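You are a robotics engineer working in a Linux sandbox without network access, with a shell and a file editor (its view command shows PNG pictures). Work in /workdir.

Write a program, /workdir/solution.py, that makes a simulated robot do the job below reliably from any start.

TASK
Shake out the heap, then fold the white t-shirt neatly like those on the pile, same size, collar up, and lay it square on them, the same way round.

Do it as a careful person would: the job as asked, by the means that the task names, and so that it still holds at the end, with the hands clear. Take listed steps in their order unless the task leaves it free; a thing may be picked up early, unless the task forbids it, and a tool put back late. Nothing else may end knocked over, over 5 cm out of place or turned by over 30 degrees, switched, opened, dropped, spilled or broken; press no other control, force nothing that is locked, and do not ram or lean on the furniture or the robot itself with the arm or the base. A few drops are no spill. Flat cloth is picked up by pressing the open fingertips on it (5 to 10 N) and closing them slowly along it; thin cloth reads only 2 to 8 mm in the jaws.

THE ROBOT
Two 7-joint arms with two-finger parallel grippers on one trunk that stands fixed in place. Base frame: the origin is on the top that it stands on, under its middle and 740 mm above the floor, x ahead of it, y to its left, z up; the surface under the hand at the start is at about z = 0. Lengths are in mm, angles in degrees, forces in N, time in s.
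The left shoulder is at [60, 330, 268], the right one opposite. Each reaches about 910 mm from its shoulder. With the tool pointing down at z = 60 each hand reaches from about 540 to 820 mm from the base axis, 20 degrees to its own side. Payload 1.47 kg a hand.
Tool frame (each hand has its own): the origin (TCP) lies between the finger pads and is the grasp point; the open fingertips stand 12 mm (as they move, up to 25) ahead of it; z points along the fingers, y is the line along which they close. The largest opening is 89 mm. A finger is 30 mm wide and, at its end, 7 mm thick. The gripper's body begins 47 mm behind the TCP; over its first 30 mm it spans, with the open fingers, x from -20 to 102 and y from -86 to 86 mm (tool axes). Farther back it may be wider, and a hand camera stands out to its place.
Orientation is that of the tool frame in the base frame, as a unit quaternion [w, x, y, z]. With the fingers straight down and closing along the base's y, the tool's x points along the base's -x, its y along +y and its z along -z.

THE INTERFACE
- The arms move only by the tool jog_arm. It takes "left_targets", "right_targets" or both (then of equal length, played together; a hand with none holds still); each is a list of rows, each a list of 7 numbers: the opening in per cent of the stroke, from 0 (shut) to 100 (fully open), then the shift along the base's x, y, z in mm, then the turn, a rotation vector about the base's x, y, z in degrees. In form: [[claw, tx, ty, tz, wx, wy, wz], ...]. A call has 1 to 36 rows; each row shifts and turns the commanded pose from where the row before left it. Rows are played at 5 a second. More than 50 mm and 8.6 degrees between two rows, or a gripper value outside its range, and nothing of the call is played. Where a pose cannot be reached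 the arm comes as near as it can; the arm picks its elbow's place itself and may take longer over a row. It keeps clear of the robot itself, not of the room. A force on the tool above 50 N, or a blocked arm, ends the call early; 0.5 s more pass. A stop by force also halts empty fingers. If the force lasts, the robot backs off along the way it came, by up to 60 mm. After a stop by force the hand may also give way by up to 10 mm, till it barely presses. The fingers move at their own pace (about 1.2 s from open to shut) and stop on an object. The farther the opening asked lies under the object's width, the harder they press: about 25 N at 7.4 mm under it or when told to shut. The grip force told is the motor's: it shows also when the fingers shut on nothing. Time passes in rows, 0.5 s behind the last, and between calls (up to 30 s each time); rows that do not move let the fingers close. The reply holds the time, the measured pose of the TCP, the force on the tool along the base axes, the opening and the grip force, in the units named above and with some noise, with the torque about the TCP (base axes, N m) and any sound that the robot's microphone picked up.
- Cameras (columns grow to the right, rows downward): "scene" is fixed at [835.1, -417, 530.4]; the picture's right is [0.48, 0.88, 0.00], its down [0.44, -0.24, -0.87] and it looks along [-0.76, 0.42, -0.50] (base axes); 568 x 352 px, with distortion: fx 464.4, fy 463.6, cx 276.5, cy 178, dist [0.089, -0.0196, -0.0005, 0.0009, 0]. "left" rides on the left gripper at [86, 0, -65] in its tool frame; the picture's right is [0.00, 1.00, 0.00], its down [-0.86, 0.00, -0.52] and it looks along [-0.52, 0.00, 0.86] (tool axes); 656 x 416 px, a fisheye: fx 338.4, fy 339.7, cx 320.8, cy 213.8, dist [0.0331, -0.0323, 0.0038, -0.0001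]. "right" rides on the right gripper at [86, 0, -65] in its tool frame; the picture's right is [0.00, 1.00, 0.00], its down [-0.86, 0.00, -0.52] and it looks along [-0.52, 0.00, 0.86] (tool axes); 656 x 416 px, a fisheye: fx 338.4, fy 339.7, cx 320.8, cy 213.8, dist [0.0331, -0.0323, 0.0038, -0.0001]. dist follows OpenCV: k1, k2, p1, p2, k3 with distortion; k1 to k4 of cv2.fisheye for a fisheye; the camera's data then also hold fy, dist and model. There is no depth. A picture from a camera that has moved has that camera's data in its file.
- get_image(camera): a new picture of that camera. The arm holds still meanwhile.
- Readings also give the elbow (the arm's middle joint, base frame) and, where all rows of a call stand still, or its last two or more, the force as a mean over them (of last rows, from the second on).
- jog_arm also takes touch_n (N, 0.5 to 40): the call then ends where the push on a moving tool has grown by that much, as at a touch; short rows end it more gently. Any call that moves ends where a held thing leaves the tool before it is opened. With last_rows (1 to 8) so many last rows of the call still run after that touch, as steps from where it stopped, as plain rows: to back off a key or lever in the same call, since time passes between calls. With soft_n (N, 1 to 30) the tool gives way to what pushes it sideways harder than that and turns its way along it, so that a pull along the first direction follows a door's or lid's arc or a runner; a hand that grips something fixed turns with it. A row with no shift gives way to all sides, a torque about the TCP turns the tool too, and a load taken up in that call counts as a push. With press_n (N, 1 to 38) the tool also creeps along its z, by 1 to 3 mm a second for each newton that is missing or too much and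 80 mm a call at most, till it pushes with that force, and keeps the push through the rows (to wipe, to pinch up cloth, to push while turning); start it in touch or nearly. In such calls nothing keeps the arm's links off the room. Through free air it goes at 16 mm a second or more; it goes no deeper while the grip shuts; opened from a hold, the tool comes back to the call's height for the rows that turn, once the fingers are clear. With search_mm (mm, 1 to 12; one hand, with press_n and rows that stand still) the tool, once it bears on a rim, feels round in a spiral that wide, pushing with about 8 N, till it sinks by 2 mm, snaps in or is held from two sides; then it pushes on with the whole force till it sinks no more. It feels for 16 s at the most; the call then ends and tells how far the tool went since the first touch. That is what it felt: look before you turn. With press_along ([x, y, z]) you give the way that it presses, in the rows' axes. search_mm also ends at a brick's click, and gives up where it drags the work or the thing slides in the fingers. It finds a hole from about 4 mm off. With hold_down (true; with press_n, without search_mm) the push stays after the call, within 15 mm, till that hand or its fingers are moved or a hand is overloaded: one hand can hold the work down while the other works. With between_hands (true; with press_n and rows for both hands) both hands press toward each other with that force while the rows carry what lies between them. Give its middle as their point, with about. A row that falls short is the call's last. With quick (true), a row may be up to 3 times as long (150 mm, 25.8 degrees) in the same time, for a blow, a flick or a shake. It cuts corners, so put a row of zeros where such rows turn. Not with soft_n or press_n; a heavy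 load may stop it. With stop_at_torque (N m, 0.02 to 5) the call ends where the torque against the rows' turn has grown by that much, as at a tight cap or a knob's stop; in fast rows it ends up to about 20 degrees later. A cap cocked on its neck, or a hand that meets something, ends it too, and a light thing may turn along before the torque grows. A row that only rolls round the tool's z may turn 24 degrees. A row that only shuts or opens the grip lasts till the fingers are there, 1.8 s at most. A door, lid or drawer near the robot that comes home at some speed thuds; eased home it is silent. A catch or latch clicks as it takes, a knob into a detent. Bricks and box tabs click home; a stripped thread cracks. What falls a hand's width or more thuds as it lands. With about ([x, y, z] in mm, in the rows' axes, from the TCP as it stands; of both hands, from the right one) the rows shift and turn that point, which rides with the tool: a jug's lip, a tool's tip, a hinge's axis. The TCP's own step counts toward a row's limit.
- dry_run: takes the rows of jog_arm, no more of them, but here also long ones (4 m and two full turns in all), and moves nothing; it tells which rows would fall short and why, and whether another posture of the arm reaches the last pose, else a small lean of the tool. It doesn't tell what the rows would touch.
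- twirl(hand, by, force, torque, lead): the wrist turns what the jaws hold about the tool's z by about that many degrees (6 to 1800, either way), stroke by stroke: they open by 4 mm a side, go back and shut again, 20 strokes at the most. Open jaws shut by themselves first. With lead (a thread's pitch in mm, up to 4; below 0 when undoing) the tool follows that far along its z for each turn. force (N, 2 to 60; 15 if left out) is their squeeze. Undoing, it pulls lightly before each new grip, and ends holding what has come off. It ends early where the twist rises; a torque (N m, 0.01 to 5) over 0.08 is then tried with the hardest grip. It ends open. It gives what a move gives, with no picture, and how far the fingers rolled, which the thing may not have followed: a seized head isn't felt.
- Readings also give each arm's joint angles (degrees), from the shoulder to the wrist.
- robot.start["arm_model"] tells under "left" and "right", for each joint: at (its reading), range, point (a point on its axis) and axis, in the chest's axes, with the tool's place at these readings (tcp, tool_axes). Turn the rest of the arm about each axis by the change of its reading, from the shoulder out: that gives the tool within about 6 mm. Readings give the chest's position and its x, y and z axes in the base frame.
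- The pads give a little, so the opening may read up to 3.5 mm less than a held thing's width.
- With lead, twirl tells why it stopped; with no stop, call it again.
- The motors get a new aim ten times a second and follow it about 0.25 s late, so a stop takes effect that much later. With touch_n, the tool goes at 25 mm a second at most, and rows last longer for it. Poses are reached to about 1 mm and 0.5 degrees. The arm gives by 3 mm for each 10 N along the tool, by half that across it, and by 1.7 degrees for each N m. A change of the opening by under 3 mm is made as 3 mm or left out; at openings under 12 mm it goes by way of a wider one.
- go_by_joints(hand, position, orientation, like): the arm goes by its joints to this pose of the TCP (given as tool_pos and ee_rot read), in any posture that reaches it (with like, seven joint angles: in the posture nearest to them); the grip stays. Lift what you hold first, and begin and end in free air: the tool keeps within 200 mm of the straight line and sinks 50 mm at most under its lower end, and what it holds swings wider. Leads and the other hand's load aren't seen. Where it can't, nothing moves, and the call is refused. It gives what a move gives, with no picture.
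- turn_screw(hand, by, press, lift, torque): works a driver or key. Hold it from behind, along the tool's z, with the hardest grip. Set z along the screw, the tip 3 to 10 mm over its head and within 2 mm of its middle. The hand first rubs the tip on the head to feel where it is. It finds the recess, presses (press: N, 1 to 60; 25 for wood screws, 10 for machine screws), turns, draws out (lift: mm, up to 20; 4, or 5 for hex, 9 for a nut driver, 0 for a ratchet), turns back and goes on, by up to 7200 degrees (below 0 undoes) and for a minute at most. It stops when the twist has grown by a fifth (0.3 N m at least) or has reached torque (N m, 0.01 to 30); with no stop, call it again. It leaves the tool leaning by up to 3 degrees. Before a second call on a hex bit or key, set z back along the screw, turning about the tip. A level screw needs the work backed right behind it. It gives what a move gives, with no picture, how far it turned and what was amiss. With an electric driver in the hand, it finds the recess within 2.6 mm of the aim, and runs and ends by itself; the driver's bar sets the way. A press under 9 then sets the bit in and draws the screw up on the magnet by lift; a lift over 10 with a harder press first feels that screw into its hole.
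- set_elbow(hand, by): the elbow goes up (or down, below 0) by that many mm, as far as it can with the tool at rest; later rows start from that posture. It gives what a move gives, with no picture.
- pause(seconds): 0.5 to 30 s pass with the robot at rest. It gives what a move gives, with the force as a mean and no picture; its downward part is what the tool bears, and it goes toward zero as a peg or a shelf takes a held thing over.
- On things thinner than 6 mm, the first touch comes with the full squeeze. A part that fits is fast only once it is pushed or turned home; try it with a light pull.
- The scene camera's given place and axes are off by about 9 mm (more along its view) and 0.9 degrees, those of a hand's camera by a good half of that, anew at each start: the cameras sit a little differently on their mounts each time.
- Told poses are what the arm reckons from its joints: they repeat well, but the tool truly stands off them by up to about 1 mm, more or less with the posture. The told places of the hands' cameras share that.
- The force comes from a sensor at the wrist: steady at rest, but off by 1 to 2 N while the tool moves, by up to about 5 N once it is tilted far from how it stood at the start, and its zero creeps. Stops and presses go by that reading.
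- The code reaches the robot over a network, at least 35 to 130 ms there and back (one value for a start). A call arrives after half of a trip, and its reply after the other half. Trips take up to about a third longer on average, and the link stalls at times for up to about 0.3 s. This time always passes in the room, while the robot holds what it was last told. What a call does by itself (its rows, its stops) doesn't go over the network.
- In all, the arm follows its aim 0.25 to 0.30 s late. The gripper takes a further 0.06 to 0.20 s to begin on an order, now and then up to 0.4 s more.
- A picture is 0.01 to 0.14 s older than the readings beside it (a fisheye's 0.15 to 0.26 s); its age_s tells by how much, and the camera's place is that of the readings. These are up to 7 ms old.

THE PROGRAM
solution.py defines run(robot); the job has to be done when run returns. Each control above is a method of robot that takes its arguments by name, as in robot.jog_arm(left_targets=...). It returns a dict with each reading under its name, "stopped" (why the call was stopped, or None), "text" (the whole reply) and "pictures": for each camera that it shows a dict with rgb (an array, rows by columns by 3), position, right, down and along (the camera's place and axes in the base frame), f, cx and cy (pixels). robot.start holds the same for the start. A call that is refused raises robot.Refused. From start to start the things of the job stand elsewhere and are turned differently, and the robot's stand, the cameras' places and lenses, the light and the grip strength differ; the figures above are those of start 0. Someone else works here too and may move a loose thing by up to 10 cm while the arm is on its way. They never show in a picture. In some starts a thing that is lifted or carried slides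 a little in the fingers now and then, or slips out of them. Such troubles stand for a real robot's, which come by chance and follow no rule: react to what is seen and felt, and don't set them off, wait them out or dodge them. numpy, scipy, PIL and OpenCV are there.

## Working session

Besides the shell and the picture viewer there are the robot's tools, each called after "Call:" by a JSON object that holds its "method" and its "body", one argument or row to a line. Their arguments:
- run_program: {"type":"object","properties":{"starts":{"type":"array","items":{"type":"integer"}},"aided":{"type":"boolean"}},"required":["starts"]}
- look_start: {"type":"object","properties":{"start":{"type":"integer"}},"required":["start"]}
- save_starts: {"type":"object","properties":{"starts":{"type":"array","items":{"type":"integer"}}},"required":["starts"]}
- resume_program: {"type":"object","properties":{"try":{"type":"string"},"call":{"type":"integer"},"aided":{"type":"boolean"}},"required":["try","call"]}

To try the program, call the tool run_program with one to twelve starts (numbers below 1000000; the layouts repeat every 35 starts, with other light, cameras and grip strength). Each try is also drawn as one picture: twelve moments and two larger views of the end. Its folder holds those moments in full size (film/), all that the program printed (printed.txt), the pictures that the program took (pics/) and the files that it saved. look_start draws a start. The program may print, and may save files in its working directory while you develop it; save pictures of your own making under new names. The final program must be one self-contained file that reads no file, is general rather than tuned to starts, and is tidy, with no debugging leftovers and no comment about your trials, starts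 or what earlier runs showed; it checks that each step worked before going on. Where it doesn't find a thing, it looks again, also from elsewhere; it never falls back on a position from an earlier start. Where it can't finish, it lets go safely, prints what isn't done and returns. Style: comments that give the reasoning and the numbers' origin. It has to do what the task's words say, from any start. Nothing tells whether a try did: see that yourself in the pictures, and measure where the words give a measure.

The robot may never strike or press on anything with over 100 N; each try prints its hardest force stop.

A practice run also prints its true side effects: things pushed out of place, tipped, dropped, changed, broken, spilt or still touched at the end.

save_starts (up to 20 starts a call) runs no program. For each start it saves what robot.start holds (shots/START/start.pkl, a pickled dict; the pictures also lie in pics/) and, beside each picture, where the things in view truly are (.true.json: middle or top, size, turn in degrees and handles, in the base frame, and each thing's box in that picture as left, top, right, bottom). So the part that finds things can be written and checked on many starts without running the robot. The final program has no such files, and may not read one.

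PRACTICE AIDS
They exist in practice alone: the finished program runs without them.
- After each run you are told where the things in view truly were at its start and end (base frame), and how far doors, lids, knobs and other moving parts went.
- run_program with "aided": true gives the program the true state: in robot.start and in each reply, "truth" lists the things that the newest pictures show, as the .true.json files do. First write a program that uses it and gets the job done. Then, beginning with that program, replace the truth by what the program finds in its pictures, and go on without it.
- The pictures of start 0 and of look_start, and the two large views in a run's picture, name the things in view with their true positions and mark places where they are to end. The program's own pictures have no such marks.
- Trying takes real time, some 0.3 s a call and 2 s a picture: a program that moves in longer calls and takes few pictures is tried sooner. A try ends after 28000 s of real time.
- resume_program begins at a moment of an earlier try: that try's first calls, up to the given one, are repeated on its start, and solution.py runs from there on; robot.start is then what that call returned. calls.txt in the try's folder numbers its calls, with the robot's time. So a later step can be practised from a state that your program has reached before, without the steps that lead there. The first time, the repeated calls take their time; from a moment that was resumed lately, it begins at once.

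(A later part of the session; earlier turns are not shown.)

```bash
cd /workdir; ls; ls dev; wc -l src/*.py solution.py; tail -5 solution.py
```

```text
__pycache__
dev
old
out
pics
runs
shots
solution.py
src
start0
cam.py
ctx.py
ctxdata.py
design.py
e1.py
e10.py
e11.py
e12.py
e13.py
e14.py
e15.py
e16.py
e17.py
e18.py
e19.py
e2.py
e20.py
e21.py
e22.py
e23.py
e24.py
e25.py
e26.py
e27.py
e28.py
e29.py
e3.py
e30.py
e31.py
e32.py
e33.py
e34.py
e35.py
e36.py
e37.py
e38.py
e39.py
e4.py
e5.py
e6.py
ed.py
fake.py
feas.py
feas2.py
fin.py
flaps.py
flat.py
hand.py
ids.py
kin.py
lib0.py
lib1.py
lib2.py
logp.py
mk.sh
off.py
ov.py
pics.py
post.sh
res.py
res2.py
rooms.py
row.py
sheet.py
stackim.py
t1.py
t10.py
t11.py
t12.py
t13.py
t14.py
t15.py
t16.py
t2.py
t3.py
t4.py
t5.py
t6.py
t7.py
t8.py
t9.py
tk.py
tow.py
tru.py
var.py
var.sh
vis1.py
zoom.py
    53 src/10_base.py
   147 src/20_vision.py
   216 src/30_room.py
   183 src/35_cloth.py
   214 src/40_model.py
   497 src/45_plans.py
   155 src/50_arms.py
   465 src/70_job.py
    23 src/80_run.py
  1994 solution.py
  3947 total
    _pickle.dump(dict(eye=self.eye, mount=self.mount[self.eye].tolist(), table=np.packbits(R.table).tobytes(), basket=np.packbits(R.off_basket < 0).tobytes(), walls=[(o.tolist(), float(d)) for o, d in R.walls],
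        pile=(P.frame.origin.tolist(), P.frame.angle, float(P.width), float(P.length), P.ink.tolist(), float(P.light))), open('room.pkl', 'wb'))
    say('surveyed', P.frame.origin, P.frame.angle, float(P.width), float(P.length), *(['err', P.frame.origin - G['centre'][:2], float(wrap(P.frame.angle - G['yaw'] - 90))] if G else []), 'walls', [(round(float(angle_of(o))), round(d)) for o, d in R.walls])
Job.survey = _survey2
PATIENCE=330
```

Call:
{"method": "run_program", "body": {
  "aided": true,
  "starts": [0,2,4,6,9,13,17,22,23,27,33,34]
}}

```text
start 0: the program ran to its end; ended at 870 s after 395 calls; force stops 0; side effects: none; picture: runs/056_start0/film.png
truly, at the start (base frame, mm): white t-shirt middle [418.0, -172.0, 37.0], its own corners (two of the hem, then the upper outer ends) [[498.0, -176.0, 1.0], [418.0, -195.0, 1.0], [400.0, -71.0, 1.0], [476.0, -243.0, 3.0]], the middle of its top edge [334.0, -112.0, 2.0], 16% lying open; folded grey t-shirt middle [448.0, -506.0, 31.0], turned 97.0 degrees; folded black t-shirt middle [446.0, -502.0, 10.0], turned 94.0 degrees
truly, at the end (base frame, mm): white t-shirt middle [447.0, -528.0, 61.0], its own corners (two of the hem, then the upper outer ends) [[382.0, -553.0, 43.0], [524.0, -607.0, 18.0], [470.0, -490.0, 57.0], [437.0, -501.0, 50.0]], the middle of its top edge [336.0, -499.0, 43.0], 24% lying open; folded grey t-shirt middle [448.0, -506.0, 31.0], turned 97.0 degrees
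Starting over: a move ended early (stopped in row 3 (right hand): the arm was blocked (upper arm on something outside); the commanded pose is now the measured one)
Not done: the shirt is not folded on the pile (the arms cannot do the next step where the shirt lies).

start 2: the program ran to its end; ended at 458 s after 211 calls; force stops 0; side effects: none; picture: runs/056_start2/film.png
truly, at the start (base frame, mm): white t-shirt middle [386.0, -70.0, 36.0], its own corners (two of the hem, then the upper outer ends) [[399.0, -139.0, 2.0], [369.0, -94.0, 2.0], [384.0, 38.0, 1.0], [463.0, -97.0, 11.0]], the middle of its top edge [393.0, -32.0, 40.0], 16% lying open; folded grey t-shirt middle [388.0, -466.0, 31.0], turned 97.0 degrees; folded black t-shirt middle [386.0, -462.0, 10.0], turned 94.0 degrees
truly, at the end (base frame, mm): white t-shirt middle [383.0, -462.0, 55.0], its own corners (two of the hem, then the upper outer ends) [[269.0, -546.0, 46.0], [272.0, -439.0, 43.0], [344.0, -410.0, 51.0], [380.0, -529.0, 51.0]], the middle of its top edge [272.0, -473.0, 43.0], 26% lying open; folded grey t-shirt middle [388.0, -466.0, 31.0], turned 97.0 degrees
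Not done well: its size is off

start 4: the program ran to its end; ended at 182 s after 76 calls; force stops 0; side effects: none; picture: runs/056_start4/film.png
truly, at the start (base frame, mm): white t-shirt middle [336.0, -170.0, 36.0], its own corners (two of the hem, then the upper outer ends) [[349.0, -239.0, 2.0], [319.0, -194.0, 2.0], [334.0, -62.0, 1.0], [413.0, -197.0, 11.0]], the middle of its top edge [343.0, -132.0, 40.0], 16% lying open; folded grey t-shirt middle [367.0, -596.0, 31.0], turned 96.0 degrees; folded black t-shirt middle [364.0, -592.0, 10.0], turned 93.0 degrees
truly, at the end (base frame, mm): white t-shirt middle [429.0, 34.0, 6.0], its own corners (two of the hem, then the upper outer ends) [[215.0, 213.0, 3.0], [197.0, -101.0, 2.0], [531.0, -231.0, 14.0], [528.0, 287.0, 12.0]], the middle of its top edge [441.0, 26.0, 6.0], 71% lying open
Not done: the shirt is not folded on the pile (there is no room to fold the shirt and take it to the pile).

start 6: the program ran to its end; ended at 636 s after 276 calls; force stops 0; side effects: none; picture: runs/056_start6/film.png
truly, at the start (base frame, mm): white t-shirt middle [131.0, 151.0, 36.0], its own corners (two of the hem, then the upper outer ends) [[92.0, 93.0, 2.0], [103.0, 146.0, 2.0], [206.0, 229.0, 1.0], [167.0, 78.0, 11.0]], the middle of its top edge [164.0, 173.0, 40.0], 16% lying open; folded grey t-shirt middle [330.0, 410.0, 31.0], turned -139.0 degrees; folded black t-shirt middle [319.0, 404.0, 10.0], turned -142.0 degrees
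truly, at the end (base frame, mm): white t-shirt middle [379.0, 106.0, 5.0], its own corners (two of the hem, then the upper outer ends) [[197.0, -143.0, 8.0], [98.0, 178.0, 7.0], [440.0, 381.0, 3.0], [520.0, -15.0, 1.0]], the middle of its top edge [588.0, 176.0, 2.0], 94% lying open
truly, parts that move: light switch rocker turns from -7 (shut) to 7 (open) degrees: 7 at the start, 7 to 7 on the way, 7 at the end; room door lever turns from 0 (shut) to 40 (open) degrees: -0 at the start, -0 to -0 on the way, -0 at the end
Starting over: an arm would touch something
Starting over: the arms cannot do the next step where the shirt lies
Starting over: the arms cannot do the next step where the shirt lies
Starting over: the arms cannot do the next step where the shirt lies
Starting over: the arms cannot do the next step where the shirt lies
Starting over: the arms cannot do the next step where the shirt lies
Starting over: the arms cannot do the next step where the shirt lies
Not done: the shirt is not folded on the pile (the arms cannot do the next step where the shirt lies).

start 9: the program ran to its end; ended at 458 s after 213 calls; force stops 0; side effects: none; picture: runs/056_start9/film.png
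truly, at the start (base frame, mm): white t-shirt middle [415.0, -50.0, 37.0], its own corners (two of the hem, then the upper outer ends) [[401.0, 19.0, 2.0], [431.0, -26.0, 2.0], [416.0, -158.0, 1.0], [337.0, -23.0, 11.0]], the middle of its top edge [407.0, -89.0, 40.0], 16% lying open; folded grey t-shirt middle [447.0, -481.0, 31.0], turned 80.0 degrees; folded black t-shirt middle [451.0, -467.0, 10.0], turned 77.0 degrees
truly, at the end (base frame, mm): white t-shirt middle [455.0, -479.0, 55.0], its own corners (two of the hem, then the upper outer ends) [[334.0, -492.0, 58.0], [339.0, -399.0, 46.0], [456.0, -491.0, 48.0], [442.0, -494.0, 62.0]], the middle of its top edge [343.0, -465.0, 57.0], 28% lying open; folded grey t-shirt middle [447.0, -481.0, 31.0], turned 80.0 degrees
Not done well: it is not square

start 13: the program ran to its end; ended at 778 s after 342 calls; force stops 0; side effects: none; picture: runs/056_start13/film.png
truly, at the start (base frame, mm): white t-shirt middle [418.0, -72.0, 37.0], its own corners (two of the hem, then the upper outer ends) [[498.0, -76.0, 1.0], [418.0, -95.0, 1.0], [400.0, 29.0, 1.0], [476.0, -143.0, 3.0]], the middle of its top edge [334.0, -12.0, 2.0], 16% lying open; folded grey t-shirt middle [503.0, -459.0, 31.0], turned 92.0 degrees; folded black t-shirt middle [505.0, -451.0, 10.0], turned 89.0 degrees
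truly, at the end (base frame, mm): white t-shirt middle [510.0, -456.0, 55.0], its own corners (two of the hem, then the upper outer ends) [[388.0, -518.0, 42.0], [382.0, -387.0, 39.0], [492.0, -382.0, 57.0], [499.0, -460.0, 47.0]], the middle of its top edge [400.0, -469.0, 49.0], 27% lying open; folded grey t-shirt middle [503.0, -459.0, 31.0], turned 92.0 degrees
Not done well: its size is off, something sticks out

start 17: the program ran to its end; ended at 1011 s after 480 calls; force stops 0; side effects: none; picture: runs/056_start17/film.png
truly, at the start (base frame, mm): white t-shirt middle [415.0, -50.0, 37.0], its own corners (two of the hem, then the upper outer ends) [[401.0, 19.0, 2.0], [431.0, -26.0, 2.0], [416.0, -158.0, 1.0], [337.0, -23.0, 11.0]], the middle of its top edge [407.0, -89.0, 40.0], 16% lying open; folded grey t-shirt middle [474.0, -506.0, 31.0], turned 92.0 degrees; folded black t-shirt middle [475.0, -499.0, 10.0], turned 90.0 degrees
truly, at the end (base frame, mm): white t-shirt middle [485.0, -508.0, 54.0], its own corners (two of the hem, then the upper outer ends) [[354.0, -555.0, 50.0], [346.0, -434.0, 46.0], [486.0, -507.0, 51.0], [490.0, -472.0, 47.0]], the middle of its top edge [382.0, -547.0, 63.0], 30% lying open; folded grey t-shirt middle [473.0, -507.0, 31.0], turned 92.0 degrees
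Starting over: the arms cannot do the next step where the shirt lies
Not done well: its size is off, something sticks out

start 22: the program ran to its end; ended at 653 s after 293 calls; force stops 0; side effects: none; picture: runs/056_start22/film.png
truly, at the start (base frame, mm): white t-shirt middle [318.0, -22.0, 37.0], its own corners (two of the hem, then the upper outer ends) [[398.0, -26.0, 1.0], [318.0, -45.0, 1.0], [300.0, 79.0, 1.0], [376.0, -93.0, 3.0]], the middle of its top edge [234.0, 38.0, 2.0], 16% lying open; folded grey t-shirt middle [341.0, -323.0, 31.0], turned 93.0 degrees; folded black t-shirt middle [341.0, -317.0, 10.0], turned 91.0 degrees
truly, at the end (base frame, mm): white t-shirt middle [365.0, 66.0, 4.0], its own corners (two of the hem, then the upper outer ends) [[538.0, -163.0, 2.0], [192.0, -179.0, 4.0], [187.0, 193.0, 1.0], [530.0, 182.0, 1.0]], the middle of its top edge [370.0, 284.0, 2.0], 94% lying open; folded grey t-shirt middle [341.0, -323.0, 31.0], turned 93.0 degrees; folded black t-shirt middle [341.0, -317.0, 10.0], turned 91.0 degrees; washing basket middle [57.0, -574.0, 45.0], turned 0.0 degrees
Not done: the shirt is not folded on the pile (the shirt does not come to lie flat).

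start 23: the program ran to its end; ended at 903 s after 394 calls; force stops 0; side effects: none; picture: runs/056_start23/film.png
truly, at the start (base frame, mm): white t-shirt middle [418.0, -122.0, 37.0], its own corners (two of the hem, then the upper outer ends) [[498.0, -126.0, 1.0], [418.0, -145.0, 1.0], [400.0, -21.0, 1.0], [476.0, -193.0, 3.0]], the middle of its top edge [334.0, -62.0, 2.0], 16% lying open; folded grey t-shirt middle [488.0, -553.0, 31.0], turned 85.0 degrees; folded black t-shirt middle [491.0, -541.0, 10.0], turned 83.0 degrees
truly, at the end (base frame, mm): white t-shirt middle [353.0, -11.0, 4.0], its own corners (two of the hem, then the upper outer ends) [[408.0, -301.0, 19.0], [112.0, -144.0, 7.0], [255.0, 206.0, 13.0], [629.0, -23.0, 9.0]], the middle of its top edge [442.0, 190.0, 2.0], 92% lying open; folded grey t-shirt middle [488.0, -553.0, 31.0], turned 85.0 degrees; folded black t-shirt middle [491.0, -541.0, 10.0], turned 83.0 degrees; washing basket middle [135.0, -644.0, 45.0], turned -15.0 degrees
Starting over: a move ended early (stopped in row 15 (right hand): the arm was blocked (forearm on something outside); the commanded pose is now the measured one)
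Not done: the shirt is not folded on the pile (the shirt does not come to lie flat).

start 27: the program ran to its end; ended at 387 s after 176 calls; force stops 0; side effects: none; picture: runs/056_start27/film.png
truly, at the start (base frame, mm): white t-shirt middle [131.0, 151.0, 36.0], its own corners (two of the hem, then the upper outer ends) [[92.0, 93.0, 2.0], [103.0, 146.0, 2.0], [206.0, 229.0, 1.0], [167.0, 78.0, 11.0]], the middle of its top edge [164.0, 173.0, 40.0], 16% lying open; folded grey t-shirt middle [329.0, 457.0, 31.0], turned -137.0 degrees; folded black t-shirt middle [320.0, 452.0, 10.0], turned -140.0 degrees
truly, at the end (base frame, mm): white t-shirt middle [307.0, 463.0, 55.0], its own corners (two of the hem, then the upper outer ends) [[399.0, 443.0, 43.0], [348.0, 394.0, 43.0], [322.0, 462.0, 61.0], [335.0, 479.0, 49.0]], the middle of its top edge [389.0, 401.0, 54.0], 24% lying open; folded grey t-shirt middle [329.0, 457.0, 31.0], turned -137.0 degrees
truly, parts that move: light switch rocker turns from -7 (shut) to 7 (open) degrees: 7 at the start, 7 to 7 on the way, 7 at the end
Not done well: its size is off

start 33: the program ran to its end; ended at 826 s after 369 calls; force stops 0; side effects: none; picture: runs/056_start33/film.png
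truly, at the start (base frame, mm): white t-shirt middle [418.0, -172.0, 37.0], its own corners (two of the hem, then the upper outer ends) [[498.0, -176.0, 1.0], [418.0, -195.0, 1.0], [400.0, -71.0, 1.0], [476.0, -243.0, 3.0]], the middle of its top edge [334.0, -112.0, 2.0], 16% lying open; folded grey t-shirt middle [477.0, -551.0, 31.0], turned 103.0 degrees; folded black t-shirt middle [475.0, -550.0, 10.0], turned 100.0 degrees
truly, at the end (base frame, mm): white t-shirt middle [489.0, -550.0, 53.0], its own corners (two of the hem, then the upper outer ends) [[366.0, -607.0, 53.0], [337.0, -504.0, 51.0], [464.0, -508.0, 59.0], [473.0, -597.0, 55.0]], the middle of its top edge [395.0, -580.0, 53.0], 29% lying open; folded grey t-shirt middle [477.0, -552.0, 31.0], turned 103.0 degrees
Starting over: cannot convert float NaN to integer
The shirt lies folded on the pile.

start 34: the program ran to its end; ended at 960 s after 453 calls; force stops 0; side effects: none; picture: runs/056_start34/film.png
truly, at the start (base frame, mm): white t-shirt middle [415.0, -50.0, 37.0], its own corners (two of the hem, then the upper outer ends) [[401.0, 19.0, 2.0], [431.0, -26.0, 2.0], [416.0, -158.0, 1.0], [337.0, -23.0, 11.0]], the middle of its top edge [407.0, -89.0, 40.0], 16% lying open; folded grey t-shirt middle [467.0, -385.0, 31.0], turned 100.0 degrees; folded black t-shirt middle [464.0, -384.0, 10.0], turned 97.0 degrees
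truly, at the end (base frame, mm): white t-shirt middle [474.0, -384.0, 56.0], its own corners (two of the hem, then the upper outer ends) [[400.0, -442.0, 43.0], [364.0, -347.0, 49.0], [468.0, -295.0, 57.0], [456.0, -471.0, 54.0]], the middle of its top edge [364.0, -398.0, 57.0], 26% lying open; folded grey t-shirt middle [468.0, -386.0, 31.0], turned 100.0 degrees
Starting over: the arms cannot do the next step where the shirt lies
Not done well: its size is off
```

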